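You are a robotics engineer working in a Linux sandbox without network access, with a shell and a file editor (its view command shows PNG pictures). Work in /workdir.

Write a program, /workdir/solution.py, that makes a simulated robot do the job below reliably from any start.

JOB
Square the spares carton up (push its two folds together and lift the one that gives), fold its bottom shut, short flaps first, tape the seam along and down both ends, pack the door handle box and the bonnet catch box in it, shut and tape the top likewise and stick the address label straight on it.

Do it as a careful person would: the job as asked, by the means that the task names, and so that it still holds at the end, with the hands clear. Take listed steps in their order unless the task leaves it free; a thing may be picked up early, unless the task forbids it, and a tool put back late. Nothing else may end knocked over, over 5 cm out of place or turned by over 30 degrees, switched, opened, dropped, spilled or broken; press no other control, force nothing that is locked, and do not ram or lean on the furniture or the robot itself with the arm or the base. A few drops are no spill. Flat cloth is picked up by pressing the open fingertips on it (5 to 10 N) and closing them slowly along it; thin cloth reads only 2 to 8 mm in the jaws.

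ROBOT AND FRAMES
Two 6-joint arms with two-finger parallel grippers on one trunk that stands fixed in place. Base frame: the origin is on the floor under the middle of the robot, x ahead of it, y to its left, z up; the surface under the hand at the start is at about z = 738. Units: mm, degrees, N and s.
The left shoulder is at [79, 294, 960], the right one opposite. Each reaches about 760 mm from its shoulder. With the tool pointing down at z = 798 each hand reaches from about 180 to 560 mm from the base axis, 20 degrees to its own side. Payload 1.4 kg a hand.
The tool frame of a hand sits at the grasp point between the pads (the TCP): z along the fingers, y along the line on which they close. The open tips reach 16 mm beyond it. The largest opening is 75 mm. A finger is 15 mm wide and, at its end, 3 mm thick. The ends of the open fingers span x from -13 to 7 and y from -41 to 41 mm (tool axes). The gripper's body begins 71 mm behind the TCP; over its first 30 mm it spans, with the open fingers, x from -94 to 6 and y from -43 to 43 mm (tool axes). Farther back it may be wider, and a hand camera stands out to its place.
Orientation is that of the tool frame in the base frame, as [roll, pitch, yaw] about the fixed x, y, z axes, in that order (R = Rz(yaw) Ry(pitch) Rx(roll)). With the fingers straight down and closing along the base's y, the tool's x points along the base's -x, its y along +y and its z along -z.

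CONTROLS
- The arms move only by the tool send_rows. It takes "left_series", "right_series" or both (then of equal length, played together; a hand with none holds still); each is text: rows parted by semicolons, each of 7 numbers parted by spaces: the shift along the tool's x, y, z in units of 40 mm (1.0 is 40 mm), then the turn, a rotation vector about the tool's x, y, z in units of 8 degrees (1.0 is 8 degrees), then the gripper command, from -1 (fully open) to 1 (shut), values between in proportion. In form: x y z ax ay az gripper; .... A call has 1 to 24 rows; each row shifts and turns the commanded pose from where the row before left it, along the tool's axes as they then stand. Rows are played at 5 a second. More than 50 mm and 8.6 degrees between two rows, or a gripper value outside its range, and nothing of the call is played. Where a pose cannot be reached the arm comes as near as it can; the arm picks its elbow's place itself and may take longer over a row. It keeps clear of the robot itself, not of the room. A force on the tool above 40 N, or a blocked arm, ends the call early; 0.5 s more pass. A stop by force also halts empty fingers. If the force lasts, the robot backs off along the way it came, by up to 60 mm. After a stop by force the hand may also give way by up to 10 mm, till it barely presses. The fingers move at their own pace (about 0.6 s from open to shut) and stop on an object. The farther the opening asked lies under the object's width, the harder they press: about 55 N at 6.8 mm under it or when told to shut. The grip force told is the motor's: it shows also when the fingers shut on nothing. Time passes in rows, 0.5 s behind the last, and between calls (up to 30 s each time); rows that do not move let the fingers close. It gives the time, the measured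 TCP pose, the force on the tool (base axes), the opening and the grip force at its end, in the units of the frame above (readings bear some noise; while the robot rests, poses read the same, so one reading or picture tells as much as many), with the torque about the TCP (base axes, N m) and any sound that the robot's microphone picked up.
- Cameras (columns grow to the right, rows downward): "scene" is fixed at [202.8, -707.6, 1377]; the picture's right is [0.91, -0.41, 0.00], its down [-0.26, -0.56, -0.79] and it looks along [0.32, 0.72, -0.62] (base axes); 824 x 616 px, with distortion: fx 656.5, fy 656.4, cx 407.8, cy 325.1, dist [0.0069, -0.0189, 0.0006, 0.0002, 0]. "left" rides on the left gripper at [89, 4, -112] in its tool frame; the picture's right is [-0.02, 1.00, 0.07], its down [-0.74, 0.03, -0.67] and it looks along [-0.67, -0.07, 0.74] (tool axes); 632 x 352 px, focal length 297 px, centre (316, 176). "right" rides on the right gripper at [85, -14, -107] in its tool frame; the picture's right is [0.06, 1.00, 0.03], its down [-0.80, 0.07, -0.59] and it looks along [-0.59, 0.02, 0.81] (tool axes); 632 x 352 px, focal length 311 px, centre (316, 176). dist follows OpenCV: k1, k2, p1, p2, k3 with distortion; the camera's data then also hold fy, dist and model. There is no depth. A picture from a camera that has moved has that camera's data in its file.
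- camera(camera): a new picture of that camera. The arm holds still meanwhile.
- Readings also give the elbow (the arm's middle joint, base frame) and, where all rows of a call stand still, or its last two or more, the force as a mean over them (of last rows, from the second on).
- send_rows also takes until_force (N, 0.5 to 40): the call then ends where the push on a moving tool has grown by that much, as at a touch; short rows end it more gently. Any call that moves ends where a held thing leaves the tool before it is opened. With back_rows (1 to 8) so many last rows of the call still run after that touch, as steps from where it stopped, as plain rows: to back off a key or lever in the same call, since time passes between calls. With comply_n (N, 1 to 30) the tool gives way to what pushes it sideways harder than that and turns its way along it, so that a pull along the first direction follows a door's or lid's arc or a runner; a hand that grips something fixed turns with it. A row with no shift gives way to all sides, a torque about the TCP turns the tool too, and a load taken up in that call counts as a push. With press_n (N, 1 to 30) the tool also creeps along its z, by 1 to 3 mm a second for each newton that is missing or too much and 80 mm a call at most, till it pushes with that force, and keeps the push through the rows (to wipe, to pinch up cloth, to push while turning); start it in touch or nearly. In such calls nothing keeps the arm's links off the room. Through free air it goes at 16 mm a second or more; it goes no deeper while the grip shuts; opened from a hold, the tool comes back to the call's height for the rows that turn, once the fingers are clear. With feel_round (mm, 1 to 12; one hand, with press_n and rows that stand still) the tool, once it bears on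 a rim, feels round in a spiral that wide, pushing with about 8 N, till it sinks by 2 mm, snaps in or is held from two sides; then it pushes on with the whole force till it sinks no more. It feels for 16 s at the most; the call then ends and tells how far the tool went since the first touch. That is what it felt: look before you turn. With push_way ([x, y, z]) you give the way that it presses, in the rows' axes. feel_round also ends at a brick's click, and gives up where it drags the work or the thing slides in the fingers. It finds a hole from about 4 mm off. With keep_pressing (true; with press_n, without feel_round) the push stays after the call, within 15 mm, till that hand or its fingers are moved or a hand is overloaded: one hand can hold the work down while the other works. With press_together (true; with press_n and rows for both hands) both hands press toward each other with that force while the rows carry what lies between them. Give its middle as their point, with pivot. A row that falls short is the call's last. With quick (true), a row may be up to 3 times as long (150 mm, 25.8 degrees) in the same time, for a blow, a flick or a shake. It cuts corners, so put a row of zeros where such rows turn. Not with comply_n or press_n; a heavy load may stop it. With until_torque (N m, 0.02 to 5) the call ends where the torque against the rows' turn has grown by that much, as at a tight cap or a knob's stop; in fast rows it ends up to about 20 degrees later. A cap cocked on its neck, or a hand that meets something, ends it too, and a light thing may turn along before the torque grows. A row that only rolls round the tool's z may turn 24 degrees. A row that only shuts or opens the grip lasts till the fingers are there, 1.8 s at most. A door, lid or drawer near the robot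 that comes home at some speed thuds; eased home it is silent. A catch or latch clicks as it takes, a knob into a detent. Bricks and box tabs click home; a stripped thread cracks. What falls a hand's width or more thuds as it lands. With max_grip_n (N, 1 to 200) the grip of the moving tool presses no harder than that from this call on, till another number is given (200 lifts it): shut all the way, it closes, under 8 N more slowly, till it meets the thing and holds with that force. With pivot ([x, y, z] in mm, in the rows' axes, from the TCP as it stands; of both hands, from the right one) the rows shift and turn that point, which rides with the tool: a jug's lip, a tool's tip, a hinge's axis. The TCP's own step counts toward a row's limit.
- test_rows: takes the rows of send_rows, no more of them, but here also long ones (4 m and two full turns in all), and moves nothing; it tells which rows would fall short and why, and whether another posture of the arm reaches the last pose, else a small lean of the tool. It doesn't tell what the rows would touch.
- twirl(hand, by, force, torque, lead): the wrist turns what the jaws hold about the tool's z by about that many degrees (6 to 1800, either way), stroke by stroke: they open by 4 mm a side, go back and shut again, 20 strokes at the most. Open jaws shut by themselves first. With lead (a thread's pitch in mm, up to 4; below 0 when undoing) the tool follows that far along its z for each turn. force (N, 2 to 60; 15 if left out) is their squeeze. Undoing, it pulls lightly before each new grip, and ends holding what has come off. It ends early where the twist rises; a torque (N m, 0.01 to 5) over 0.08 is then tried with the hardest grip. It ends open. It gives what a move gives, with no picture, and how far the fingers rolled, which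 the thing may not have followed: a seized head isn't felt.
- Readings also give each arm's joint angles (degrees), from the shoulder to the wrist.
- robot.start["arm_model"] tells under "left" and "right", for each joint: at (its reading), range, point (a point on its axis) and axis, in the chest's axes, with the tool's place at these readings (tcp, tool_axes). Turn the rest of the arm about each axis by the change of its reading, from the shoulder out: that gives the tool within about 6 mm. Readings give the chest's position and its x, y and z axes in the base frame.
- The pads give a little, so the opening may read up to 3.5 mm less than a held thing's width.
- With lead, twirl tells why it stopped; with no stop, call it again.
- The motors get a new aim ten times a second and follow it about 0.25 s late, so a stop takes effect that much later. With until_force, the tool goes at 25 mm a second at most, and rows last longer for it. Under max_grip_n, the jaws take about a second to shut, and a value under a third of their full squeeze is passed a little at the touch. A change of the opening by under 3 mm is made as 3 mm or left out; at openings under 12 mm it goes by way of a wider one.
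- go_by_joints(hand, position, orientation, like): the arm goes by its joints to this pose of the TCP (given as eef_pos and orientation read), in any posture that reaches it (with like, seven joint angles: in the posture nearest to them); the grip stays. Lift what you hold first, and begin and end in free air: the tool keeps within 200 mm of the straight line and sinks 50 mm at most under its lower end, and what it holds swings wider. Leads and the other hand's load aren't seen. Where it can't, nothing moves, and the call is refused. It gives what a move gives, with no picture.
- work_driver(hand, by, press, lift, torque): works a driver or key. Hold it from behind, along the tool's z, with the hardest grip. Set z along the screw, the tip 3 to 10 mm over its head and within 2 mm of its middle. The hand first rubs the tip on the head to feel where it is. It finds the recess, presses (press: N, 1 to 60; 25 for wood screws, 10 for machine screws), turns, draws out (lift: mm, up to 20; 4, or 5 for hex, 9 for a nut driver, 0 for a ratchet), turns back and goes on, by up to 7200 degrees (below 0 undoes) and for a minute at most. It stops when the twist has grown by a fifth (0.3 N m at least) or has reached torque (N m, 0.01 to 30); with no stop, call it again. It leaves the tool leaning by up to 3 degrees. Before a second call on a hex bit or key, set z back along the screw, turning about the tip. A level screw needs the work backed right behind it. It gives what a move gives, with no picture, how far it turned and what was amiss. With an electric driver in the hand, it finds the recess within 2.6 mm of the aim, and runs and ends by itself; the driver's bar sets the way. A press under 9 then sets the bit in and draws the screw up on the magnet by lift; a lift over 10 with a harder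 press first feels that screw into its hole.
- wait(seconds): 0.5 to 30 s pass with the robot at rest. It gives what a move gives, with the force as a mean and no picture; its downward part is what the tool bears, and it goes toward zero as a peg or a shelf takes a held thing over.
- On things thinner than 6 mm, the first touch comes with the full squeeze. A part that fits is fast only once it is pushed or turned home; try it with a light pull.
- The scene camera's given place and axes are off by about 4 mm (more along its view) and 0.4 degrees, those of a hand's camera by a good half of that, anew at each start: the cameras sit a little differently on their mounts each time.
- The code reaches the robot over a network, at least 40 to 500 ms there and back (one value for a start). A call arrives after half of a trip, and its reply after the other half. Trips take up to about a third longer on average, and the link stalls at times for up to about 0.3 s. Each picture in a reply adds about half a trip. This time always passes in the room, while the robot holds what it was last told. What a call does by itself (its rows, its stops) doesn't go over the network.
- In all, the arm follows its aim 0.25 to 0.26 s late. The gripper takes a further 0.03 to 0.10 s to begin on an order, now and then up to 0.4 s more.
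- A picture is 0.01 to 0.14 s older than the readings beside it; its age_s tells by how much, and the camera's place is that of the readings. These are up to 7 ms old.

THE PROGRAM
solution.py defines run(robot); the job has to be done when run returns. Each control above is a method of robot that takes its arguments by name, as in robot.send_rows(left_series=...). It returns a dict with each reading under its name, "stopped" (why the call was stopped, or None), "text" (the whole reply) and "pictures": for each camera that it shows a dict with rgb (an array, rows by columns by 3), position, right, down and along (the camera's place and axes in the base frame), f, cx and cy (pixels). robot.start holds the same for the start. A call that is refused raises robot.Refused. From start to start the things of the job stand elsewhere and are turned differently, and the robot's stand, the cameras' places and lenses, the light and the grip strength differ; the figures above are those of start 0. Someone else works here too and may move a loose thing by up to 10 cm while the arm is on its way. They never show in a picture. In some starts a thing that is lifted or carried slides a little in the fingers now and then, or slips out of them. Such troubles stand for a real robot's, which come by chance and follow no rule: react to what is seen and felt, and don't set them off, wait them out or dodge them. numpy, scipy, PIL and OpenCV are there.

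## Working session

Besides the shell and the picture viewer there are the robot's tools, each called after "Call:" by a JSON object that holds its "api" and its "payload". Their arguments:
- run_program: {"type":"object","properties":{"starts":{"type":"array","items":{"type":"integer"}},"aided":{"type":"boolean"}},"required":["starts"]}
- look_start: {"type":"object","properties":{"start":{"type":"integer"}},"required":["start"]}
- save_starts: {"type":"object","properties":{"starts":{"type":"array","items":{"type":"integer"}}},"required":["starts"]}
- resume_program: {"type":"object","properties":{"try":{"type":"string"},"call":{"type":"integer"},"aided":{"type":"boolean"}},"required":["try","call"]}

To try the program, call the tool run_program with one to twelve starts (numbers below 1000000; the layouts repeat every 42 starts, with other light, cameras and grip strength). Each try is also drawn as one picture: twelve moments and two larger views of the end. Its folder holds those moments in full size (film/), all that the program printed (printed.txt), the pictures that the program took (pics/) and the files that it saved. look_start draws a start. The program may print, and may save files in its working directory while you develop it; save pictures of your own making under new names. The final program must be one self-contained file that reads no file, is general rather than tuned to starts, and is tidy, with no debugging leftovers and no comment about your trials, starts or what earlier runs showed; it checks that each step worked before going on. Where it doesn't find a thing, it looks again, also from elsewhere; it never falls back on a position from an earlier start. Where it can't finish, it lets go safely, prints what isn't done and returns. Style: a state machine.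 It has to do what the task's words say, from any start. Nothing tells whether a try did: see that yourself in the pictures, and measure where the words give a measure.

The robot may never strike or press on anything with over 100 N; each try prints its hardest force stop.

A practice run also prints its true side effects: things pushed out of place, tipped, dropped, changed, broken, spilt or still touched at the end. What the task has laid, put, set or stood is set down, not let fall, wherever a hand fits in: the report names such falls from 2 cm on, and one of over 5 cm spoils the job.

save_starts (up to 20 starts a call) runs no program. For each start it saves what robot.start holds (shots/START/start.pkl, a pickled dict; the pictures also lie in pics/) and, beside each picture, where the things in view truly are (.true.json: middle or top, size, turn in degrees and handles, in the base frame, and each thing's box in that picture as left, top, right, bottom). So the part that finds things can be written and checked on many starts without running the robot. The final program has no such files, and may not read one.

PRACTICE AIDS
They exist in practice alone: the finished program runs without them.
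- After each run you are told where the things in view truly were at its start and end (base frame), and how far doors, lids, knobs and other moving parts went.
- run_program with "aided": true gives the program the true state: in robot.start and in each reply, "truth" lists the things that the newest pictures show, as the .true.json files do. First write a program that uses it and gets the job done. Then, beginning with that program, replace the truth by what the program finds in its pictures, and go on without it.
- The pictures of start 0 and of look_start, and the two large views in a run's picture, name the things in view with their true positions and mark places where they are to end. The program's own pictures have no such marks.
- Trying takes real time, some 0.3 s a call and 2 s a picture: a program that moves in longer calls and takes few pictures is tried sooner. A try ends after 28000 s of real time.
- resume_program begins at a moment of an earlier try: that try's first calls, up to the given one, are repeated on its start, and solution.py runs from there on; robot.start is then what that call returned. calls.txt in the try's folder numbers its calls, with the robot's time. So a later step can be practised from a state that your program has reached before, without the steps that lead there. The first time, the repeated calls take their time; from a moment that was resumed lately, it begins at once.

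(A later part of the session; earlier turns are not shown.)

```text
truly, at the start (base frame, mm): spares carton middle [381.0, -39.0, 739.0], turned -112.0 degrees; door handle box middle [287.0, 253.0, 756.0], turned 96.0 degrees; spares carton inside top [340.0, -22.0, 816.0], turned -112.0 degrees; bonnet catch box middle [206.0, 245.0, 757.0], turned 88.0 degrees; address label middle [490.0, 152.0, 812.0], turned -86.0 degrees; spares carton front bottom flap middle [299.0, -6.0, 739.0], turned to 0.0 degrees (shut 90.0, open 0.0); spares carton back wall middle [326.0, -178.0, 748.0], turned to 178.0 degrees (shut 90.0, open 0.0); spares carton back bottom flap middle [243.0, -145.0, 748.0], turned to 0.0 degrees (shut 90.0, open 0.0); spares carton left wall middle [392.0, -11.0, 745.0], turned to 2.0 degrees (shut 90.0, open 0.0); spares carton left bottom flap middle [313.0, 21.0, 745.0], turned to 0.0 degrees (shut 90.0, open 0.0); spares carton right wall middle [314.0, -206.0, 742.0], turned to 2.0 degrees (shut 90.0, open 0.0); spares carton right bottom flap middle [236.0, -175.0, 742.0], turned to -0.0 degrees (shut 90.0, open 0.0); spares carton front top flap middle [464.0, -72.0, 739.0], turned to 0.0 degrees (shut 90.0, open 0.0); spares carton back top flap middle [408.0, -211.0, 748.0], turned to 0.0 degrees (shut 90.0, open 0.0); spares carton left top flap middle [471.0, -42.0, 745.0], turned to 0.0 degrees (shut 90.0, open 0.0); spares carton right top flap middle [393.0, -238.0, 742.0], turned to -0.0 degrees (shut 90.0, open 0.0)
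truly, at the end (base frame, mm): spares carton middle [469.0, -57.0, 790.0], turned -47.0 degrees; address label middle [438.0, -93.0, 843.0], turned -140.0 degrees; spares carton back top flap middle [390.0, -141.0, 840.0], turned to 90.2 degrees (shut 90.0, open 0.0); spares carton back wall middle [362.0, -167.0, 790.0], turned to 92.5 degrees (shut 90.0, open 0.0); blue tape gun middle [358.0, -475.0, 766.0], turned 42.0 degrees; spares carton right top flap middle [462.0, -163.0, 836.0], turned to 89.9 degrees (shut 90.0, open 0.0); spares carton left top flap middle [370.0, -61.0, 836.0], turned to 89.9 degrees (shut 90.0, open 0.0); spares carton left wall middle [342.0, -34.0, 790.0], turned to 87.5 degrees (shut 90.0, open 0.0); spares carton front top flap middle [442.0, -83.0, 840.0], turned to 90.0 degrees (shut 90.0, open 0.0); spares carton right wall middle [489.0, -190.0, 790.0], turned to 87.5 degrees (shut 90.0, open 0.0)
truly, parts that move: spares carton front bottom flap turns from 90 (shut) to 0 (open) degrees: 0 at the start, -14.3 to 90.3 on the way, 90 at the end; spares carton back wall turns from 90 (shut) to 0 (open) degrees: 178 at the start, 45 to 178 on the way, 92.5 at the end; spares carton back bottom flap turns from 90 (shut) to 0 (open) degrees: 0 at the start, -19.5 to 90.3 on the way, 90 at the end; spares carton left wall turns from 90 (shut) to 0 (open) degrees: 2 at the start, 2 to 135 on the way, 87.5 at the end; spares carton left bottom flap turns from 90 (shut) to 0 (open) degrees: 0 at the start, -15.8 to 148.7 on the way, 89.7 at the end; spares carton right wall turns from 90 (shut) to 0 (open) degrees: 2 at the start, 2 to 135 on the way, 87.5 at the end; spares carton right bottom flap turns from 90 (shut) to 0 (open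) degrees: -0 at the start, -0.8 to 144.5 on the way, 89.7 at the end; spares carton front top flap turns from 90 (shut) to 0 (open) degrees: 0 at the start, -0.4 to 90.3 on the way, 90 at the end

start 215: the program ran to its end; ended at 2290 s after 1127 calls; force stops 0; side effects: none; picture: runs/087_start215/film.png
truly, at the start (base frame, mm): spares carton middle [502.0, -173.0, 742.0], turned -65.0 degrees; door handle box middle [384.0, 77.0, 757.0], turned 174.0 degrees; spares carton inside top [461.0, -192.0, 819.0], turned -65.0 degrees; bonnet catch box middle [334.0, 220.0, 758.0], turned 84.0 degrees; address label middle [542.0, 123.0, 816.0], turned -60.0 degrees; spares carton left bottom flap middle [412.0, -181.0, 749.0], turned to 0.0 degrees (shut 90.0, open 0.0); spares carton front bottom flap middle [421.0, -210.0, 742.0], turned to 0.0 degrees (shut 90.0, open 0.0); spares carton left wall middle [489.0, -146.0, 749.0], turned to 2.0 degrees (shut 90.0, open 0.0); spares carton left top flap middle [566.0, -111.0, 749.0], turned to 0.0 degrees (shut 90.0, open 0.0); spares carton back bottom flap middle [483.0, -347.0, 751.0], turned to 0.0 degrees (shut 90.0, open 0.0); label feeder middle [565.0, 136.0, 778.0], turned -60.0 degrees; spares carton front top flap middle [582.0, -136.0, 742.0], turned to 0.0 degrees (shut 90.0, open 0.0); spares carton right bottom flap middle [499.0, -372.0, 745.0], turned to -0.0 degrees (shut 90.0, open 0.0); spares carton back wall middle [564.0, -310.0, 751.0], turned to 178.0 degrees (shut 90.0, open 0.0); spares carton back top flap middle [645.0, -273.0, 751.0], turned to 0.0 degrees (shut 90.0, open 0.0)
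truly, at the end (base frame, mm): spares carton middle [499.0, -95.0, 793.0], turned -41.0 degrees; address label middle [469.0, -127.0, 846.0], turned -134.0 degrees; spares carton back top flap middle [428.0, -186.0, 843.0], turned to 90.2 degrees (shut 90.0, open 0.0); spares carton back wall middle [403.0, -214.0, 793.0], turned to 92.5 degrees (shut 90.0, open 0.0); spares carton left top flap middle [400.0, -108.0, 840.0], turned to 89.9 degrees (shut 90.0, open 0.0); spares carton right top flap middle [501.0, -201.0, 840.0], turned to 89.9 degrees (shut 90.0, open 0.0); spares carton front top flap middle [474.0, -123.0, 843.0], turned to 90.1 degrees (shut 90.0, open 0.0); spares carton left wall middle [370.0, -84.0, 793.0], turned to 87.5 degrees (shut 90.0, open 0.0); spares carton right wall middle [531.0, -225.0, 793.0], turned to 87.5 degrees (shut 90.0, open 0.0)
truly, parts that move: spares carton left bottom flap turns from 90 (shut) to 0 (open) degrees: 0 at the start, -14.9 to 149.1 on the way, 89.7 at the end; spares carton front bottom flap turns from 90 (shut) to 0 (open) degrees: 0 at the start, -13.3 to 90.3 on the way, 90 at the end; spares carton left wall turns from 90 (shut) to 0 (open) degrees: 2 at the start, 2 to 135 on the way, 87.5 at the end; spares carton left top flap turns from 90 (shut) to 0 (open) degrees: 0 at the start, -15.8 to 149 on the way, 89.9 at the end; spares carton back bottom flap turns from 90 (shut) to 0 (open) degrees: 0 at the start, -17.5 to 90.3 on the way, 90 at the end; spares carton front top flap turns from 90 (shut) to 0 (open) degrees: 0 at the start, -1.1 to 90.3 on the way, 90.1 at the end; spares carton right bottom flap turns from 90 (shut) to 0 (open) degrees: -0 at the start, -0.4 to 144 on the way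, 89.7 at the end; spares carton back wall turns from 90 (shut) to 0 (open) degrees: 178 at the start, 45 to 178 on the way, 92.5 at the end

start 222: the program ran to its end; ended at 1992 s after 1012 calls; force stops 0; side effects: none; picture: runs/087_start222/film.png
truly, at the start (base frame, mm): spares carton middle [335.0, -171.0, 744.0], turned -123.0 degrees; door handle box middle [697.0, 36.0, 762.0], turned -107.0 degrees; spares carton inside top [298.0, -147.0, 821.0], turned -123.0 degrees; bonnet catch box middle [459.0, 1.0, 763.0], turned 107.0 degrees; address label middle [679.0, -119.0, 818.0], turned -146.0 degrees; spares carton back wall middle [253.0, -296.0, 753.0], turned to 178.0 degrees (shut 90.0, open 0.0); spares carton left wall middle [352.0, -146.0, 751.0], turned to 2.0 degrees (shut 90.0, open 0.0); spares carton back top flap middle [327.0, -345.0, 753.0], turned to 0.0 degrees (shut 90.0, open 0.0); spares carton front top flap middle [410.0, -220.0, 744.0], turned to 0.0 degrees (shut 90.0, open 0.0); spares carton left top flap middle [423.0, -193.0, 751.0], turned to 0.0 degrees (shut 90.0, open 0.0); spares carton back bottom flap middle [179.0, -247.0, 753.0], turned to 0.0 degrees (shut 90.0, open 0.0); spares carton front bottom flap middle [261.0, -122.0, 744.0], turned to 0.0 degrees (shut 90.0, open 0.0); spares carton left bottom flap middle [281.0, -99.0, 751.0], turned to 0.0 degrees (shut 90.0, open 0.0); blue tape gun middle [188.0, -523.0, 771.0], turned -12.0 degrees; label feeder middle [693.0, -141.0, 780.0], turned -146.0 degrees
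truly, at the end (base frame, mm): spares carton middle [473.0, -44.0, 795.0], turned -45.0 degrees; address label middle [444.0, -77.0, 847.0], turned -135.0 degrees; spares carton back top flap middle [396.0, -130.0, 845.0], turned to 90.2 degrees (shut 90.0, open 0.0); spares carton back wall middle [369.0, -157.0, 795.0], turned to 92.0 degrees (shut 90.0, open 0.0); blue tape gun middle [187.0, -522.0, 771.0], turned -7.0 degrees; spares carton right top flap middle [469.0, -150.0, 842.0], turned to 90.0 degrees (shut 90.0, open 0.0); spares carton left top flap middle [373.0, -52.0, 842.0], turned to 90.0 degrees (shut 90.0, open 0.0); spares carton left wall middle [345.0, -26.0, 795.0], turned to 88.0 degrees (shut 90.0, open 0.0); spares carton front top flap middle [446.0, -72.0, 845.0], turned to 90.3 degrees (shut 90.0, open 0.0); spares carton right wall middle [497.0, -176.0, 795.0], turned to 88.0 degrees (shut 90.0, open 0.0)
truly, parts that move: spares carton back wall turns from 90 (shut) to 0 (open) degrees: 178 at the start, 45 to 178 on the way, 92 at the end; spares carton left wall turns from 90 (shut) to 0 (open) degrees: 2 at the start, 2 to 135 on the way, 88 at the end; spares carton back top flap turns from 90 (shut) to 0 (open) degrees: 0 at the start, -9.6 to 90.3 on the way, 90.2 at the end; spares carton front top flap turns from 90 (shut) to 0 (open) degrees: 0 at the start, -0.9 to 90.3 on the way, 90.3 at the end; spares carton left top flap turns from 90 (shut) to 0 (open) degrees: 0 at the start, -14.5 to 134 on the way, 90 at the end; spares carton back bottom flap turns from 90 (shut) to 0 (open) degrees: 0 at the start, -16.1 to 90.3 on the way, 90 at the end; spares carton front bottom flap turns from 90 (shut) to 0 (open) degrees: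 0 at the start, -14.5 to 90.3 on the way, 90 at the end; spares carton left bottom flap turns from 90 (shut) to 0 (open) degrees: 0 at the start, -15.3 to 149 on the way, 89.7 at the end

start 211: the program ran to its end; ended at 1884 s after 925 calls; force stops 0; side effects: none; picture: runs/087_start211/film.png
truly, at the start (base frame, mm): spares carton middle [415.0, -253.0, 740.0], turned -87.0 degrees; door handle box middle [530.0, -107.0, 757.0], turned -27.0 degrees; spares carton inside top [370.0, -255.0, 817.0], turned -87.0 degrees; bonnet catch box middle [306.0, -69.0, 758.0], turned 122.0 degrees; address label middle [583.0, 36.0, 813.0], turned -76.0 degrees; spares carton back bottom flap middle [335.0, -407.0, 749.0], turned to 0.0 degrees (shut 90.0, open 0.0); spares carton front bottom flap middle [326.0, -258.0, 740.0], turned to 0.0 degrees (shut 90.0, open 0.0); spares carton left bottom flap middle [328.0, -227.0, 746.0], turned to 0.0 degrees (shut 90.0, open 0.0); spares carton right bottom flap middle [340.0, -437.0, 742.0], turned to -0.0 degrees (shut 90.0, open 0.0); spares carton back wall middle [423.0, -402.0, 749.0], turned to 178.0 degrees (shut 90.0, open 0.0); spares carton left wall middle [413.0, -223.0, 746.0], turned to 2.0 degrees (shut 90.0, open 0.0); spares carton right wall middle [425.0, -433.0, 742.0], turned to 2.0 degrees (shut 90.0, open 0.0); spares carton back top flap middle [512.0, -397.0, 749.0], turned to 0.0 degrees (shut 90.0, open 0.0); spares carton front top flap middle [503.0, -248.0, 740.0], turned to 0.0 degrees (shut 90.0, open 0.0); spares carton left top flap middle [498.0, -218.0, 746.0], turned to 0.0 degrees (shut 90.0, open 0.0); spares carton right top flap middle [510.0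, -428.0, 742.0], turned to -0.0 degrees (shut 90.0, open 0.0)
truly, at the end (base frame, mm): spares carton middle [473.0, -133.0, 790.0], turned -42.0 degrees; address label middle [445.0, -167.0, 843.0], turned -135.0 degrees; spares carton back top flap middle [401.0, -223.0, 841.0], turned to 90.2 degrees (shut 90.0, open 0.0); spares carton back wall middle [375.0, -251.0, 791.0], turned to 92.5 degrees (shut 90.0, open 0.0); spares carton left top flap middle [374.0, -145.0, 837.0], turned to 90.0 degrees (shut 90.0, open 0.0); spares carton right top flap middle [474.0, -240.0, 837.0], turned to 90.0 degrees (shut 90.0, open 0.0); spares carton front top flap middle [448.0, -162.0, 841.0], turned to 90.3 degrees (shut 90.0, open 0.0); spares carton left wall middle [345.0, -121.0, 791.0], turned to 87.5 degrees (shut 90.0, open 0.0); spares carton back bottom flap middle [401.0, -223.0, 740.0], turned to 90.0 degrees (shut 90.0, open 0.0); spares carton right wall middle [503.0, -264.0, 790.0], turned to 87.5 degrees (shut 90.0, open 0.0)
truly, parts that move: spares carton back bottom flap turns from 90 (shut) to 0 (open) degrees: 0 at the start, -18.6 to 90.3 on the way, 90 at the end; spares carton front bottom flap turns from 90 (shut) to 0 (open) degrees: 0 at the start, -14.7 to 90.3 on the way, 90 at the end; spares carton left bottom flap turns from 90 (shut) to 0 (open) degrees: 0 at the start, -14.9 to 149.2 on the way, 89.7 at the end; spares carton right bottom flap turns from 90 (shut) to 0 (open) degrees: -0 at the start, -0.1 to 144.2 on the way, 89.7 at the end; spares carton back wall turns from 90 (shut) to 0 (open) degrees: 178 at the start, 45 to 178 on the way, 92.5 at the end; spares carton left wall turns from 90 (shut) to 0 (open) degrees: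 2 at the start, 2 to 135 on the way, 87.5 at the end; spares carton right wall turns from 90 (shut) to 0 (open) degrees: 2 at the start, 2 to 135 on the way, 87.5 at the end; spares carton back top flap turns from 90 (shut) to 0 (open) degrees: 0 at the start, -8.1 to 90.3 on the way, 90.2 at the end

start 231: the program ran to its end; ended at 1978 s after 1026 calls; force stops 0; side effects: none; picture: runs/087_start231/film.png
truly, at the start (base frame, mm): spares carton middle [451.0, -211.0, 733.0], turned -114.0 degrees; door handle box middle [485.0, -17.0, 751.0], turned -180.0 degrees; spares carton inside top [410.0, -193.0, 810.0], turned -114.0 degrees; bonnet catch box middle [384.0, 107.0, 752.0], turned -93.0 degrees; address label middle [511.0, 122.0, 807.0], turned -108.0 degrees; spares carton back bottom flap middle [309.0, -311.0, 742.0], turned to 0.0 degrees (shut 90.0, open 0.0); spares carton back wall middle [390.0, -348.0, 742.0], turned to 178.0 degrees (shut 90.0, open 0.0); spares carton front bottom flap middle [370.0, -174.0, 733.0], turned to 0.0 degrees (shut 90.0, open 0.0); spares carton left bottom flap middle [386.0, -149.0, 740.0], turned to 0.0 degrees (shut 90.0, open 0.0); spares carton left wall middle [464.0, -183.0, 740.0], turned to 2.0 degrees (shut 90.0, open 0.0); spares carton back top flap middle [471.0, -384.0, 742.0], turned to 0.0 degrees (shut 90.0, open 0.0); spares carton front top flap middle [532.0, -247.0, 733.0], turned to 0.0 degrees (shut 90.0, open 0.0); spares carton left top flap middle [541.0, -218.0, 740.0], turned to 0.0 degrees (shut 90.0, open 0.0); label feeder middle [536.0, 114.0, 769.0], turned -108.0 degrees
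truly, at the end (base frame, mm): spares carton middle [494.0, -116.0, 784.0], turned -73.0 degrees; address label middle [455.0, -132.0, 837.0], turned -161.0 degrees; spares carton back top flap middle [386.0, -155.0, 835.0], turned to 90.2 degrees (shut 90.0, open 0.0); spares carton right top flap middle [440.0, -207.0, 831.0], turned to 89.9 degrees (shut 90.0, open 0.0); spares carton back wall middle [349.0, -166.0, 784.0], turned to 92.5 degrees (shut 90.0, open 0.0); spares carton right wall middle [452.0, -244.0, 784.0], turned to 87.5 degrees (shut 90.0, open 0.0); spares carton front top flap middle [458.0, -127.0, 834.0], turned to 90.3 degrees (shut 90.0, open 0.0); spares carton left top flap middle [404.0, -75.0, 831.0], turned to 89.9 degrees (shut 90.0, open 0.0); spares carton left wall middle [391.0, -39.0, 784.0], turned to 87.5 degrees (shut 90.0, open 0.0)
truly, parts that move: spares carton back bottom flap turns from 90 (shut) to 0 (open) degrees: 0 at the start, -14.9 to 90.3 on the way, 90 at the end; spares carton back wall turns from 90 (shut) to 0 (open) degrees: 178 at the start, 45 to 178 on the way, 92.5 at the end; spares carton front bottom flap turns from 90 (shut) to 0 (open) degrees: 0 at the start, -16 to 90.3 on the way, 90 at the end; spares carton left bottom flap turns from 90 (shut) to 0 (open) degrees: 0 at the start, -15.7 to 149 on the way, 89.7 at the end; spares carton left wall turns from 90 (shut) to 0 (open) degrees: 2 at the start, 2 to 135 on the way, 87.5 at the end; spares carton back top flap turns from 90 (shut) to 0 (open) degrees: 0 at the start, -6.8 to 90.3 on the way, 90.2 at the end; spares carton front top flap turns from 90 (shut) to 0 (open) degrees: 0 at the start, -19 to 90.3 on the way, 90.3 at the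 end; spares carton left top flap turns from 90 (shut) to 0 (open) degrees: 0 at the start, -15.4 to 133.8 on the way, 89.9 at the end

start 246: the program ran to its end; ended at 2425 s after 1230 calls; force stops 0; side effects: none; picture: runs/087_start246/film.png
truly, at the start (base frame, mm): door handle box middle [485.0, 3.0, 752.0], turned 151.0 degrees; spares carton inside top [426.0, -181.0, 814.0], turned -83.0 degrees; bonnet catch box middle [525.0, 115.0, 753.0], turned 4.0 degrees; address label middle [671.0, -60.0, 810.0], turned -69.0 degrees; spares carton left bottom flap middle [382.0, -156.0, 743.0], turned to 0.0 degrees (shut 90.0, open 0.0); spares carton front bottom flap middle [382.0, -186.0, 737.0], turned to 0.0 degrees (shut 90.0, open 0.0); spares carton left wall middle [466.0, -145.0, 743.0], turned to 2.0 degrees (shut 90.0, open 0.0); spares carton back bottom flap middle [400.0, -335.0, 746.0], turned to 0.0 degrees (shut 90.0, open 0.0); spares carton right bottom flap middle [408.0, -364.0, 740.0], turned to -0.0 degrees (shut 90.0, open 0.0); spares carton back wall middle [489.0, -324.0, 746.0], turned to 178.0 degrees (shut 90.0, open 0.0); spares carton left top flap middle [551.0, -135.0, 743.0], turned to 0.0 degrees (shut 90.0, open 0.0); spares carton front top flap middle [558.0, -164.0, 737.0], turned to 0.0 degrees (shut 90.0, open 0.0); spares carton right wall middle [492.0, -354.0, 740.0], turned to 2.0 degrees (shut 90.0, open 0.0); spares carton back top flap middle [577.0, -313.0, 746.0], turned to 0.0 degrees (shut 90.0, open 0.0); spares carton right top flap middle [577.0, -344.0, 740.0], turned to -0.0 degrees (shut 90.0, open 0.0)
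truly, at the end (base frame, mm): spares carton middle [435.0, -160.0, 788.0], turned -40.0 degrees; address label middle [415.0, -194.0, 840.0], turned -128.0 degrees; spares carton back top flap middle [366.0, -253.0, 838.0], turned to 90.2 degrees (shut 90.0, open 0.0); spares carton left top flap middle [336.0, -176.0, 834.0], turned to 90.0 degrees (shut 90.0, open 0.0); spares carton back wall middle [342.0, -283.0, 788.0], turned to 92.6 degrees (shut 90.0, open 0.0); spares carton front top flap middle [410.0, -190.0, 838.0], turned to 90.3 degrees (shut 90.0, open 0.0); spares carton right top flap middle [440.0, -266.0, 834.0], turned to 90.0 degrees (shut 90.0, open 0.0); spares carton left wall middle [306.0, -153.0, 788.0], turned to 87.4 degrees (shut 90.0, open 0.0); spares carton right wall middle [471.0, -290.0, 788.0], turned to 87.4 degrees (shut 90.0, open 0.0)
truly, parts that move: spares carton left bottom flap turns from 90 (shut) to 0 (open) degrees: 0 at the start, -15.8 to 147.9 on the way, 89.7 at the end; spares carton front bottom flap turns from 90 (shut) to 0 (open) degrees: 0 at the start, -13.6 to 90.3 on the way, 90 at the end; spares carton left wall turns from 90 (shut) to 0 (open) degrees: 2 at the start, 2 to 135 on the way, 87.4 at the end; spares carton back bottom flap turns from 90 (shut) to 0 (open) degrees: 0 at the start, -19.6 to 90.3 on the way, 90 at the end; spares carton right bottom flap turns from 90 (shut) to 0 (open) degrees: -0 at the start, -0.5 to 144.7 on the way, 89.7 at the end; spares carton back wall turns from 90 (shut) to 0 (open) degrees: 178 at the start, 45 to 178 on the way, 92.6 at the end; spares carton left top flap turns from 90 (shut) to 0 (open) degrees: 0 at the start, -14.9 to 139 on the way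, 90 at the end; spares carton front top flap turns from 90 (shut) to 0 (open) degrees: 0 at the start, -18.2 to 90.3 on the way, 90.3 at the end

start 217: the program ran to its end; ended at 2684 s after 1647 calls; force stops 0; side effects: parcel label on the floor; picture: runs/087_start217/film.png
truly, at the start (base frame, mm): spares carton middle [390.0, -134.0, 739.0], turned -81.0 degrees; door handle box middle [377.0, 122.0, 754.0], turned -61.0 degrees; spares carton inside top [346.0, -141.0, 816.0], turned -81.0 degrees; bonnet catch box middle [521.0, 67.0, 755.0], turned -90.0 degrees; address label middle [630.0, 76.0, 813.0], turned -94.0 degrees; spares carton front bottom flap middle [302.0, -147.0, 739.0], turned to 0.0 degrees (shut 90.0, open 0.0); spares carton back bottom flap middle [325.0, -295.0, 748.0], turned to 0.0 degrees (shut 90.0, open 0.0); spares carton left bottom flap middle [301.0, -117.0, 746.0], turned to 0.0 degrees (shut 90.0, open 0.0); spares carton back wall middle [413.0, -282.0, 748.0], turned to 178.0 degrees (shut 90.0, open 0.0); spares carton left wall middle [385.0, -104.0, 746.0], turned to 2.0 degrees (shut 90.0, open 0.0); spares carton right bottom flap middle [333.0, -325.0, 742.0], turned to -0.0 degrees (shut 90.0, open 0.0); spares carton right wall middle [417.0, -312.0, 742.0], turned to 2.0 degrees (shut 90.0, open 0.0); spares carton front top flap middle [478.0, -120.0, 739.0], turned to 0.0 degrees (shut 90.0, open 0.0); spares carton back top flap middle [500.0, -268.0, 748.0], turned to 0.0 degrees (shut 90.0, open 0.0); spares carton left top flap middle [469.0, -91.0, 746.0], turned to 0.0 degrees (shut 90.0, open 0.0); spares carton right top flap middle [501.0, -299.0, 742.0], turned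 to -0.0 degrees (shut 90.0, open 0.0)
truly, at the end (base frame, mm): spares carton middle [480.0, -54.0, 790.0], turned -47.0 degrees; spares carton back top flap middle [401.0, -138.0, 840.0], turned to 90.3 degrees (shut 90.0, open 0.0); spares carton back wall middle [373.0, -164.0, 790.0], turned to 92.5 degrees (shut 90.0, open 0.0); spares carton right top flap middle [473.0, -160.0, 837.0], turned to 90.0 degrees (shut 90.0, open 0.0); spares carton left top flap middle [380.0, -58.0, 837.0], turned to 90.1 degrees (shut 90.0, open 0.0); spares carton left wall middle [353.0, -32.0, 790.0], turned to 87.5 degrees (shut 90.0, open 0.0); spares carton front top flap middle [452.0, -80.0, 840.0], turned to 90.3 degrees (shut 90.0, open 0.0); spares carton right wall middle [500.0, -187.0, 790.0], turned to 87.5 degrees (shut 90.0, open 0.0)
truly, parts that move: spares carton front bottom flap turns from 90 (shut) to 0 (open) degrees: 0 at the start, -15.4 to 90.3 on the way, 90 at the end; spares carton back bottom flap turns from 90 (shut) to 0 (open) degrees: 0 at the start, -17.4 to 90.3 on the way, 90 at the end; spares carton left bottom flap turns from 90 (shut) to 0 (open) degrees: 0 at the start, -15.1 to 149.3 on the way, 89.7 at the end; spares carton back wall turns from 90 (shut) to 0 (open) degrees: 178 at the start, 45 to 178 on the way, 92.5 at the end; spares carton left wall turns from 90 (shut) to 0 (open) degrees: 2 at the start, 2 to 135 on the way, 87.5 at the end; spares carton right bottom flap turns from 90 (shut) to 0 (open) degrees: -0 at the start, -0.4 to 144.4 on the way, 89.7 at the end; spares carton right wall turns from 90 (shut) to 0 (open) degrees: 2 at the start, 2 to 135 on the way, 87.5 at the end; spares carton front top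 flap turns from 90 (shut) to 0 (open) degrees: 0 at the start, -2 to 90.3 on the way, 90.3 at the end

start 224: the program ran to its end; ended at 1768 s after 958 calls; force stops 0; side effects: none; picture: runs/087_start224/film.png
truly, at the start (base frame, mm): spares carton middle [360.0, -65.0, 744.0], turned -68.0 degrees; door handle box middle [329.0, 299.0, 759.0], turned 77.0 degrees; spares carton inside top [319.0, -82.0, 821.0], turned -68.0 degrees; bonnet catch box middle [350.0, 182.0, 760.0], turned 107.0 degrees; address label middle [588.0, 212.0, 818.0], turned -59.0 degrees; spares carton left bottom flap middle [270.0, -69.0, 751.0], turned to 0.0 degrees (shut 90.0, open 0.0); spares carton front bottom flap middle [277.0, -98.0, 744.0], turned to 0.0 degrees (shut 90.0, open 0.0); spares carton left wall middle [349.0, -37.0, 751.0], turned to 2.0 degrees (shut 90.0, open 0.0); spares carton left top flap middle [428.0, -6.0, 751.0], turned to 0.0 degrees (shut 90.0, open 0.0); spares carton front top flap middle [443.0, -33.0, 744.0], turned to 0.0 degrees (shut 90.0, open 0.0); spares carton back bottom flap middle [333.0, -238.0, 754.0], turned to 0.0 degrees (shut 90.0, open 0.0); spares carton back wall middle [415.0, -205.0, 754.0], turned to 178.0 degrees (shut 90.0, open 0.0); spares carton right bottom flap middle [347.0, -264.0, 747.0], turned to -0.0 degrees (shut 90.0, open 0.0); spares carton right wall middle [426.0, -233.0, 747.0], turned to 2.0 degrees (shut 90.0, open 0.0); spares carton back top flap middle [498.0, -172.0, 754.0], turned to 0.0 degrees (shut 90.0, open 0.0); spares carton right top flap middle [505.0, -202.0, 747.0], turned to -0.0 degrees (shut 90.0, open 0.0)
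truly, at the end (base frame, mm): spares carton middle [476.0, -41.0, 795.0], turned -44.0 degrees; address label middle [449.0, -73.0, 848.0], turned -135.0 degrees; spares carton back top flap middle [401.0, -129.0, 846.0], turned to 90.2 degrees (shut 90.0, open 0.0); spares carton back wall middle [375.0, -157.0, 795.0], turned to 92.5 degrees (shut 90.0, open 0.0); spares carton right top flap middle [474.0, -147.0, 842.0], turned to 89.9 degrees (shut 90.0, open 0.0); spares carton left top flap middle [377.0, -50.0, 842.0], turned to 89.9 degrees (shut 90.0, open 0.0); spares carton left wall middle [348.0, -25.0, 795.0], turned to 87.5 degrees (shut 90.0, open 0.0); spares carton front top flap middle [450.0, -69.0, 846.0], turned to 90.2 degrees (shut 90.0, open 0.0); spares carton back bottom flap middle [401.0, -129.0, 744.0], turned to 90.0 degrees (shut 90.0, open 0.0); spares carton right wall middle [503.0, -173.0, 795.0], turned to 87.5 degrees (shut 90.0, open 0.0)
truly, parts that move: spares carton left bottom flap turns from 90 (shut) to 0 (open) degrees: 0 at the start, -16.6 to 149.3 on the way, 89.7 at the end; spares carton front bottom flap turns from 90 (shut) to 0 (open) degrees: 0 at the start, -15.6 to 90.3 on the way, 90 at the end; spares carton left wall turns from 90 (shut) to 0 (open) degrees: 2 at the start, 2 to 135 on the way, 87.5 at the end; spares carton left top flap turns from 90 (shut) to 0 (open) degrees: 0 at the start, -16.7 to 149 on the way, 89.9 at the end; spares carton front top flap turns from 90 (shut) to 0 (open) degrees: 0 at the start, -19.8 to 90.3 on the way, 90.2 at the end; spares carton back bottom flap turns from 90 (shut) to 0 (open) degrees: 0 at the start, -19 to 90.3 on the way, 90 at the end; spares carton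 back wall turns from 90 (shut) to 0 (open) degrees: 178 at the start, 45 to 178 on the way, 92.5 at the end; spares carton right bottom flap turns from 90 (shut) to 0 (open) degrees: -0 at the start, -0.4 to 144.5 on the way, 89.7 at the end

start 239: the program ran to its end; ended at 2057 s after 979 calls; force stops 0; side effects: none; picture: runs/087_start239/film.png
truly, at the start (base frame, mm): spares carton middle [326.0, -188.0, 742.0], turned -64.0 degrees; door handle box middle [408.0, 31.0, 756.0], turned -130.0 degrees; spares carton inside top [286.0, -207.0, 818.0], turned -64.0 degrees; bonnet catch box middle [286.0, 97.0, 757.0], turned 154.0 degrees; address label middle [510.0, 161.0, 815.0], turned -93.0 degrees; spares carton left wall middle [313.0, -161.0, 748.0], turned to 2.0 degrees (shut 90.0, open 0.0); spares carton left bottom flap middle [237.0, -198.0, 748.0], turned to 0.0 degrees (shut 90.0, open 0.0); spares carton front bottom flap middle [247.0, -227.0, 742.0], turned to 0.0 degrees (shut 90.0, open 0.0); spares carton back wall middle [393.0, -322.0, 751.0], turned to 178.0 degrees (shut 90.0, open 0.0); spares carton back bottom flap middle [313.0, -361.0, 751.0], turned to 0.0 degrees (shut 90.0, open 0.0); spares carton left top flap middle [389.0, -123.0, 748.0], turned to 0.0 degrees (shut 90.0, open 0.0); spares carton front top flap middle [406.0, -148.0, 742.0], turned to 0.0 degrees (shut 90.0, open 0.0); spares carton right wall middle [406.0, -349.0, 744.0], turned to 2.0 degrees (shut 90.0, open 0.0); spares carton right bottom flap middle [330.0, -387.0, 744.0], turned to -0.0 degrees (shut 90.0, open 0.0); spares carton back top flap middle [472.0, -282.0, 751.0], turned to 0.0 degrees (shut 90.0,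 open 0.0); spares carton right top flap middle [482.0, -311.0, 744.0], turned to -0.0 degrees (shut 90.0, open 0.0)
truly, at the end (base frame, mm): spares carton middle [474.0, -36.0, 792.0], turned -43.0 degrees; address label middle [446.0, -69.0, 845.0], turned -132.0 degrees; spares carton back top flap middle [400.0, -125.0, 843.0], turned to 90.2 degrees (shut 90.0, open 0.0); spares carton back wall middle [374.0, -153.0, 792.0], turned to 92.5 degrees (shut 90.0, open 0.0); spares carton right top flap middle [473.0, -143.0, 839.0], turned to 90.0 degrees (shut 90.0, open 0.0); spares carton left top flap middle [374.0, -47.0, 839.0], turned to 90.0 degrees (shut 90.0, open 0.0); spares carton left wall middle [345.0, -22.0, 792.0], turned to 87.5 degrees (shut 90.0, open 0.0); spares carton front top flap middle [448.0, -64.0, 843.0], turned to 90.3 degrees (shut 90.0, open 0.0); spares carton back bottom flap middle [400.0, -125.0, 742.0], turned to 90.0 degrees (shut 90.0, open 0.0); spares carton right wall middle [502.0, -167.0, 792.0], turned to 87.5 degrees (shut 90.0, open 0.0)
truly, parts that move: spares carton left wall turns from 90 (shut) to 0 (open) degrees: 2 at the start, 2 to 135 on the way, 87.5 at the end; spares carton left bottom flap turns from 90 (shut) to 0 (open) degrees: 0 at the start, -15.7 to 148.9 on the way, 89.7 at the end; spares carton front bottom flap turns from 90 (shut) to 0 (open) degrees: 0 at the start, -14.8 to 90.3 on the way, 90 at the end; spares carton back wall turns from 90 (shut) to 0 (open) degrees: 178 at the start, 45 to 178 on the way, 92.5 at the end; spares carton back bottom flap turns from 90 (shut) to 0 (open) degrees: 0 at the start, -18.3 to 90.3 on the way, 90 at the end; spares carton left top flap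 turns from 90 (shut) to 0 (open) degrees: 0 at the start, -16 to 149.6 on the way, 90 at the end; spares carton front top flap turns from 90 (shut) to 0 (open) degrees: 0 at the start, -19.1 to 90.3 on the way, 90.3 at the end; spares carton right wall turns from 90 (shut) to 0 (open) degrees: 2 at the start, 2 to 135 on the way, 87.5 at the end
```

```bash
cd /workdir && N=12 python3 s.py | grep -v "NOT FOUND lie\|peak MB" | cut -c1-230
```

```text
== 087_start211 28:clear t1869 snaps 907 1665
  tape #94 [17. 16. 17. 25. 28.] top min 65 nan 0 [44. 39. 36. 33. 29.]
  [14:check_turn t1048] felt [ 16. -18. 34.]
  tape #138 [24. 26. 23. 26. 26.] top min 60 nan 0 [30. 32. 32. 29. 31.]
  label #146 at [-2. 34.] yaw -3.0 like 0.93
  The carton is packed, taped and labelled.
== 087_start213 32:clear t1977 snaps 825 1767
  tape #90 [16. 17. 16. 24. 25.] top min 76 nan 0 [25. 27. 23. 24. 23.]
  [13:check_turn t958] felt [ 15. -14. 28.]
  [26:check_tape t1802] see carton #144 (411 -100 -45) err [-2 -3 2] -0.8 skew 93/92 rblf 48/90 78/90 102/90 75/90 0.93
  tape #146 [31. 30. 31. 30. 31.] top min 88 nan 0 [46. 30. 26. 26. 24.]
  [30:check_label t1912] see carton #151 (411 -100 -45) err [-2 -3 2] -0.5 skew 93/92 rblf 114/90 102/90 102/90 69/90 0.41
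  label #151 at [ 1. 30.] yaw -2.9 like 0.94
  The carton is packed, taped and labelled.
== 087_start215 42:clear t2279 snaps 1172 2041
  [12:tape t808] tape: stopped in row 4 (right hand): the held thing left the tool; the commanded pose is now the measured one
  [13:recover t828] see tape g #95 (499 -545 30) err [ 7 -15 1] 3.7 0.35 lie 90
  [14:fetch_gun t885] fetch_gun: stopped in row 9 (right hand): the held thing left the tool; the commanded pose is now the measured one
== 087_start217 68:give_up t2670 snaps 762 2142
  [2:note_gun t196] see tape g #48 (674 -521 7) err [10 6 2] 1.8 0.82
  [8:take_gun t566] see tape g #72 (673 -523 7) err [10 5 2] 1.6 0.82
  tape #82 [20. 24. 23. 20. 20.] top min 18 nan 1 [14. 14. 14. 13. 14.]
  [13:check_turn t882] felt [ 17. -14. 29.]
  [17:arrange t979] arrange: the bonnet catch box is not in the jaws as it should be
  [20:arrange t1093] arrange: the bonnet catch box is not in the jaws as it should be
  [21:recover t1118] see bonnet #111 (520 86 103) err [1 0 0] -4.5 0.32 lie 90
  [23:arrange t1163] arrange: the bonnet catch box is not in the jaws as it should be
  [26:arrange t1231] arrange: the bonnet catch box is not in the jaws as it should be
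  [29:arrange t1300] arrange: the bonnet catch box is not in the jaws as it should be
  [32:arrange t1370] arrange: the bonnet catch box is not in the jaws as it should be
  [35:arrange t1437] arrange: the bonnet catch box is not in the jaws as it should be
== 087_start220 35:give_up t863 snaps
  [7:square t422] square: stopped in row 18 (right hand): the force on the tool passed its limit at 40 N (the readings are from after the stop); the commanded pose is n
  [10:square t473] square: the fold did not give
  [15:stand_up t660] stand_up: the left hand has no room for that
  [17:stand_up t685] stand_up: the left hand has no room for that
  [19:stand_up t710] stand_up: the left hand has no room for that
  [21:stand_up t727] stand_up: the left hand has no room for that
  [23:stand_up t750] stand_up: the left hand has no room for that
  [25:stand_up t770] stand_up: the left hand has no room for that
  [27:stand_up t788] stand_up: the left hand has no room for that
  [29:stand_up t809] stand_up: the left hand has no room for that
  [31:stand_up t826] stand_up: the left hand has no room for that
  [33:stand_up t846] stand_up: the left hand has no room for that
== 087_start222 35:clear t1978 snaps 805 1820
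  tape #89 [ 20. 26. 35. 31. 150.] top min 42 nan 0 [43. 35. 31. 31. 29.]
  [13:check_turn t924] felt [ 16. -14. 28.]
  [20:pack t1204] pack: the bonnet catch box is no longer where it was
  [24:pack t1294] ! 1350.2 the right forearm leant on something, up to 5 N
  tape #153 [43. 45. 43. 55. 29.] top min 51 nan 0 [40. 32. 22. 20. 17.]
  [34:check_label t1954] see carton #158 (413 -99 -44) err [-2 1 2] -0.5 skew 92/92 rblf 60/90 99/90 102/90 102/90 0.46
  label #158 at [-0. 33.] yaw -0.3 like 0.93
  The carton is packed, taped and labelled.
== 087_start224 33:clear t1759 snaps 784 1472
  tape #90 [14. 14. 14. 16. 15.] top min 58 nan 0 [29. 23. 20. 20. 20.]
  [14:check_turn t903] see carton #96 (478 -39 -63) err [-1 -2 1] -0.7 skew 92/87 rblf 0/90 0/90 0/90 0/90 0.96
  [23:tape t1384] ! 1494.3 heard: thud
  [23:tape t1384] tape: stopped in row 19 (right hand): the held thing left the tool; the commanded pose is now the measured one
  [24:recover t1495] see tape g #130 (590 -340 64) err [42 83 0] 34.7 0.54 lie -90
  [24:recover t1495] see tape g #132 (557 -442 30) err [ 10 -19 0] 0.5 0.37 lie 90
  [24:recover t1495] see tape g #134 (558 -443 28) err [ 10 -20 0] -0.6 0.62 lie 90
== 087_start231 34:clear t1964 snaps 855 1725
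  tape #92 [18. 11. 11. 12. 16.] top min 42 nan 0 [33. 28. 25. 22. 23.]
  [14:check_turn t985] see carton #98 (467 -71 -54) err [ 4 -7 0] -1.0 skew 96/88 rblf 0/90 0/90 0/90 0/90 0.96
  [18:pack t1116] see door h #108 (627 -66 -147) err [104 12 0] 52.2 0.42
  [20:pack t1153] see door h #111 (520 -80 160) err [ 1 -5 0] -0.5 -0.01 NOT FOUND
  [20:pack t1153] see door h #113 (520 -80 160) err [ 1 -5 0] -0.5 0.06 NOT FOUND
  [28:check_tape t1764] see carton #150 (413 -97 -45) err [-1 -1 3] -1.2 skew 94/92 rblf 39/90 78/90 93/90 99/90 0.92
  tape #151 [ 8. 9. 11. 12. 9.] top min 23 nan 0 [46. 26. 23. 22. 24.]
  [32:check_label t1899] see carton #159 (408 -147 -75) err [-2 -1 3] -1.2 skew 93/92 rblf 42/90 90/90 105/90 99/90 0.54
  label #159 at [-0. 36.] yaw 2.4 like 0.92
  The carton is packed, taped and labelled.
== 087_start233 34:clear t2050 snaps 890 1802
  tape #92 [21. 25. 17. 16. 11.] top min 55 nan 0 [37. 32. 28. 26. 26.]
  [14:check_turn t1026] see carton #98 (451 -64 -53) err [-1 0 -1] -1.8 skew 92/88 rblf 0/90 0/90 0/90 0/90 0.96
  tape #150 [18. 18. 21. 21. 23.] top min 53 nan 0 [24. 24. 23. 22. 20.]
  label #158 at [-3. 33.] yaw -4.7 like 0.87
  The carton is packed, taped and labelled.
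== 087_start239 34:clear t2045 snaps 965 1829
  [3:lay_out t251] lay_out: stopped in row 5 (left hand): the held thing left the tool; the commanded pose is now the measured one
  tape #100 [13. 14. 13. 13. 14.] top min 38 nan 0 [26. 24. 22. 20. 19.]
  [16:check_turn t1104] see carton #106 (472 -38 -60) err [-1 1 0] -1.0 skew 92/88 rblf 0/90 0/90 0/90 0/90 0.97
  [22:pack t1279] ! 1324.2 the right forearm leant on something, up to 4 N
  [22:pack t1279] ! 1325.2 the right forearm leant on something, up to 12 N
  tape #151 [25. 27. 23. 29. 24.] top min 61 nan 0 [48. 25. 22. 22. 22.]
  label #156 at [-1. 33.] yaw 0.8 like 0.92
  The carton is packed, taped and labelled.
== 087_start243 34:clear t2192 snaps 1013 1950
  tape #99 [26. 24. 29. 34. 23.] top min 36 nan 0 [35. 31. 28. 27. 25.]
  [15:check_turn t1147] see carton #105 (457 -65 -54) err [2 0 0] -1.2 skew 93/87 rblf 0/90 0/90 0/90 0/90 0.93
  [18:arrange t1224] arrange: the door handle box is no longer where it was
  [22:pack t1382] ! 1421.5 the right forearm leant on something, up to 5 N
  [22:pack t1382] ! 1422.5 the right forearm leant on something, up to 6 N
  [25:fold_long t1574] see carton #139 (370 -154 -41) err [1 1 3] -0.8 skew 93/93 rblf 81/83 -6/-6 63/89 0/0 0.62
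  [28:check_tape t1988] see carton #156 (416 -118 -44) err [0 1 3] -1.1 skew 94/92 rblf 39/90 78/90 90/90 87/90 0.79
  tape #157 [13. 16. 16. 18. 35.] top min 41 nan 0 [21. 17. 17. 17. 16.]
  label #165 at [-4. 35.] yaw 0.4 like 0.84
  The carton is packed, taped and labelled.
== 087_start246 43:clear t2414 snaps 956 1811
  [9:take_gun t656] take_gun: stopped in row 7 (right hand): the held thing left the tool; the commanded pose is now the measured one
  [10:recover t718] see tape g #83 (543 -719 -21) err [ 82 -36 0] 30.6 0.49 lie 90
  [10:recover t718] see tape g #83 (545 -717 -18) err [ 84 -33 0] 32.7 0.52 lie -90
  [10:recover t718] see tape g #85 (544 -724 -21) err [ 83 -40 0] 29.8 0.48 lie -90
  [10:recover t718] see tape g #87 (546 -721 -20) err [ 85 -37 0] 31.5 0.51 lie -90
  [14:tape t863] sight #100 slid -1 swung 4.6 support 5024
  tape #104 [24. 25. 27. 29. 36.] top min 48 nan 0 [25. 13. 18. 21. 20.]
```

```bash
cd /workdir && N=60 python3 s.py | grep -v "NOT FOUND lie\|peak MB" | awk '/^==/{p=($2~/217|215|224|246/)} p' | grep -v " see tape g" | cut -c1-200
```

```text
== 087_start215 42:clear t2279 snaps 1172 2041
  [12:tape t808] tape: stopped in row 4 (right hand): the held thing left the tool; the commanded pose is now the measured one
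  [14:fetch_gun t885] fetch_gun: stopped in row 9 (right hand): the held thing left the tool; the commanded pose is now the measured one
  tape #126 [16. 14. 18. 15. 22.] top min 31 nan 0 [32. 30. 27. 25. 22.]
  [23:check_turn t1314] felt [ 15. -16. 32.]
  [36:check_tape t2077] see carton #176 (412 -101 -45) err [-2 -1 2] -0.8 skew 92/92 rblf 99/90 114/90 114/90 72/90 0.87
  tape #178 [13. 14. 19. 23. 27.] top min 30 nan 0 [24. 26. 23. 25. 22.]
  label #186 at [-5. 32.] yaw -3.3 like 0.85
  The carton is packed, taped and labelled.
== 087_start217 68:give_up t2670 snaps 762 2142
  tape #82 [20. 24. 23. 20. 20.] top min 18 nan 1 [14. 14. 14. 13. 14.]
  [13:check_turn t882] felt [ 17. -14. 29.]
  [17:arrange t979] arrange: the bonnet catch box is not in the jaws as it should be
  [20:arrange t1093] arrange: the bonnet catch box is not in the jaws as it should be
  [21:recover t1118] see bonnet #111 (520 86 103) err [1 0 0] -4.5 0.32 lie 90
  [23:arrange t1163] arrange: the bonnet catch box is not in the jaws as it should be
  [26:arrange t1231] arrange: the bonnet catch box is not in the jaws as it should be
  [29:arrange t1300] arrange: the bonnet catch box is not in the jaws as it should be
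  [32:arrange t1370] arrange: the bonnet catch box is not in the jaws as it should be
  [35:arrange t1437] arrange: the bonnet catch box is not in the jaws as it should be
  [36:recover t1464] see bonnet #166 (579 74 -73) err [ 60 -12 0] -0.1 -0.15 NOT FOUND
  [39:pack t1570] ! 1608.1 the right forearm leant on something, up to 5 N
  [39:pack t1570] ! 1609.1 the right forearm leant on something, up to 7 N
  [40:check_pack t1615] see bonnet #189 (409 -254 -75) err [-9 -4 10] 0.5 tilt 3 -0.12 NOT FOUND
  [41:fold_short t1634] see carton #192 (385 -81 -84) err [2 0 3] -1.1 skew 91/92 rblf 0/-0 0/-1 99/-0 0/1 0.31
  [41:fold_short t1634] fold_short: a flap does not give
  tape #219 [15. 20. 26. 29. 34.] top min 33 nan 0 [20. 12. 12. 12. 13.]
  [48:make_way t2195] see addres #220 (639 88 -93) err [-1 1 0] 0.3 0.17 NOT FOUND
  [48:make_way t2195] see addres #222 (639 88 -93) err [-1 1 0] 0.3 0.26 NOT FOUND
  [48:make_way t2195] see addres #224 (639 88 -93) err [-1 1 0] 0.3 0.29 NOT FOUND
  [48:make_way t2195] see addres #229 (639 88 -93) err [-1 1 0] 0.3 0.30 NOT FOUND
  [48:make_way t2195] make_way: the address label was not found
  [50:make_way t2247] see addres #233 (639 88 -93) err [-1 1 0] 0.3 0.21 NOT FOUND
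  [50:make_way t2247] see addres #235 (639 88 -93) err [-1 1 0] 0.3 0.28 NOT FOUND
  [50:make_way t2247] see addres #237 (639 88 -93) err [-1 1 0] 0.3 0.29 NOT FOUND
  [50:make_way t2247] see addres #242 (639 88 -93) err [-1 1 0] 0.3 0.24 NOT FOUND
  [50:make_way t2247] make_way: the address label was not found
  [51:recover t2276] see carton #245 (414 -99 -46) err [0 1 3] -0.5 skew 94/92 rblf 39/90 90/90 90/90 93/90 0.91
  [52:make_way t2295] see addres #246 (639 88 -93) err [-1 1 0] 0.3 0.24 NOT FOUND
  [52:make_way t2295] see addres #248 (639 88 -93) err [-1 1 0] 0.3 0.27 NOT FOUND
  [52:make_way t2295] see addres #250 (639 88 -93) err [-1 1 0] 0.3 0.26 NOT FOUND
  [52:make_way t2295] see addres #255 (639 88 -93) err [-1 1 0] 0.3 0.29 NOT FOUND
  [52:make_way t2295] make_way: the address label was not found
  [54:make_way t2340] see addres #259 (639 88 -93) err [-1 1 0] 0.3 0.24 NOT FOUND
  [54:make_way t2340] see addres #261 (639 88 -93) err [-1 1 0] 0.3 0.27 NOT FOUND
  [54:make_way t2340] see addres #263 (639 88 -93) err [-1 1 0] 0.3 0.28 NOT FOUND
  [54:make_way t2340] see addres #268 (639 88 -93) err [-1 1 0] 0.3 0.30 NOT FOUND
  [54:make_way t2340] make_way: the address label was not found
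  [56:make_way t2385] see addres #272 (639 88 -93) err [-1 1 0] 0.3 0.23 NOT FOUND
  [56:make_way t2385] see addres #274 (639 88 -93) err [-1 1 0] 0.3 0.27 NOT FOUND
  [56:make_way t2385] see addres #276 (639 88 -93) err [-1 1 0] 0.3 0.29 NOT FOUND
  [56:make_way t2385] see addres #281 (639 88 -93) err [-1 1 0] 0.3 0.25 NOT FOUND
  [56:make_way t2385] make_way: the address label was not found
  [58:make_way t2433] see addres #285 (639 88 -93) err [-1 1 0] 0.3 0.22 NOT FOUND
  [58:make_way t2433] see addres #287 (639 88 -93) err [-1 1 0] 0.3 0.27 NOT FOUND
  [58:make_way t2433] see addres #289 (639 88 -93) err [-1 1 0] 0.3 0.27 NOT FOUND
  [58:make_way t2433] see addres #294 (639 88 -93) err [-1 1 0] 0.3 0.34 NOT FOUND
  [58:make_way t2433] make_way: the address label was not found
  [60:make_way t2481] see addres #298 (639 88 -93) err [-1 1 0] 0.3 0.24 NOT FOUND
  [60:make_way t2481] see addres #300 (639 88 -93) err [-1 1 0] 0.3 0.23 NOT FOUND
  [60:make_way t2481] see addres #302 (639 88 -93) err [-1 1 0] 0.3 0.29 NOT FOUND
  [60:make_way t2481] see addres #307 (639 88 -93) err [-1 1 0] 0.3 0.22 NOT FOUND
  [60:make_way t2481] make_way: the address label was not found
  [62:make_way t2529] see addres #311 (639 88 -93) err [-1 1 0] 0.3 0.25 NOT FOUND
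  [62:make_way t2529] see addres #313 (639 88 -93) err [-1 1 0] 0.3 0.25 NOT FOUND
  [62:make_way t2529] see addres #315 (639 88 -93) err [-1 1 0] 0.3 0.29 NOT FOUND
  [62:make_way t2529] see addres #320 (639 88 -93) err [-1 1 0] 0.3 0.19 NOT FOUND
== 087_start224 33:clear t1759 snaps 784 1472
  tape #90 [14. 14. 14. 16. 15.] top min 58 nan 0 [29. 23. 20. 20. 20.]
  [14:check_turn t903] see carton #96 (478 -39 -63) err [-1 -2 1] -0.7 skew 92/87 rblf 0/90 0/90 0/90 0/90 0.96
  [23:tape t1384] ! 1494.3 heard: thud
  [23:tape t1384] tape: stopped in row 19 (right hand): the held thing left the tool; the commanded pose is now the measured one
  [24:recover t1495] see carton #137 (480 -99 -38) err [62 -2 -7] 5.6 skew 146/92 rblf 0/90 0/90 0/90 0/90 0.56
  tape #147 [19. 21. 21. 21. 22.] top min 47 nan 0 [25. 20. 18. 20. 18.]
  [31:check_label t1699] see carton #152 (415 -99 -44) err [-4 -1 3] -0.7 skew 94/92 rblf 63/90 93/90 93/90 114/90 0.69
  label #152 at [-1. 35.] yaw -1.1 like 0.90
  The carton is packed, taped and labelled.
== 087_start246 43:clear t2414 snaps 956 1811
  [9:take_gun t656] take_gun: stopped in row 7 (right hand): the held thing left the tool; the commanded pose is now the measured one
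  [14:tape t863] sight #100 slid -1 swung 4.6 support 5024
  tape #104 [24. 25. 27. 29. 36.] top min 48 nan 0 [25. 13. 18. 21. 20.]
  [17:check_turn t1090] see carton #110 (475 -75 -62) err [ 0 1 -1] -1.3 skew 93/87 rblf 0/90 0/90 0/90 0/90 0.98
  [20:check_pack t1194] see door h #118 (421 -78 96) err [ 9 7 10] 0.4 0.05 NOT FOUND
  [23:pack t1308] ! 1343.0 the right forearm leant on something, up to 5 N
  [23:pack t1308] ! 1344.0 the right forearm leant on something, up to 5 N
  [23:pack t1308] ! 1349.1 the right forearm leant on something, up to 5 N
  [28:tape t1720] tape: stopped in row 12 (right hand): the held thing left the tool; the commanded pose is now the measured one
```

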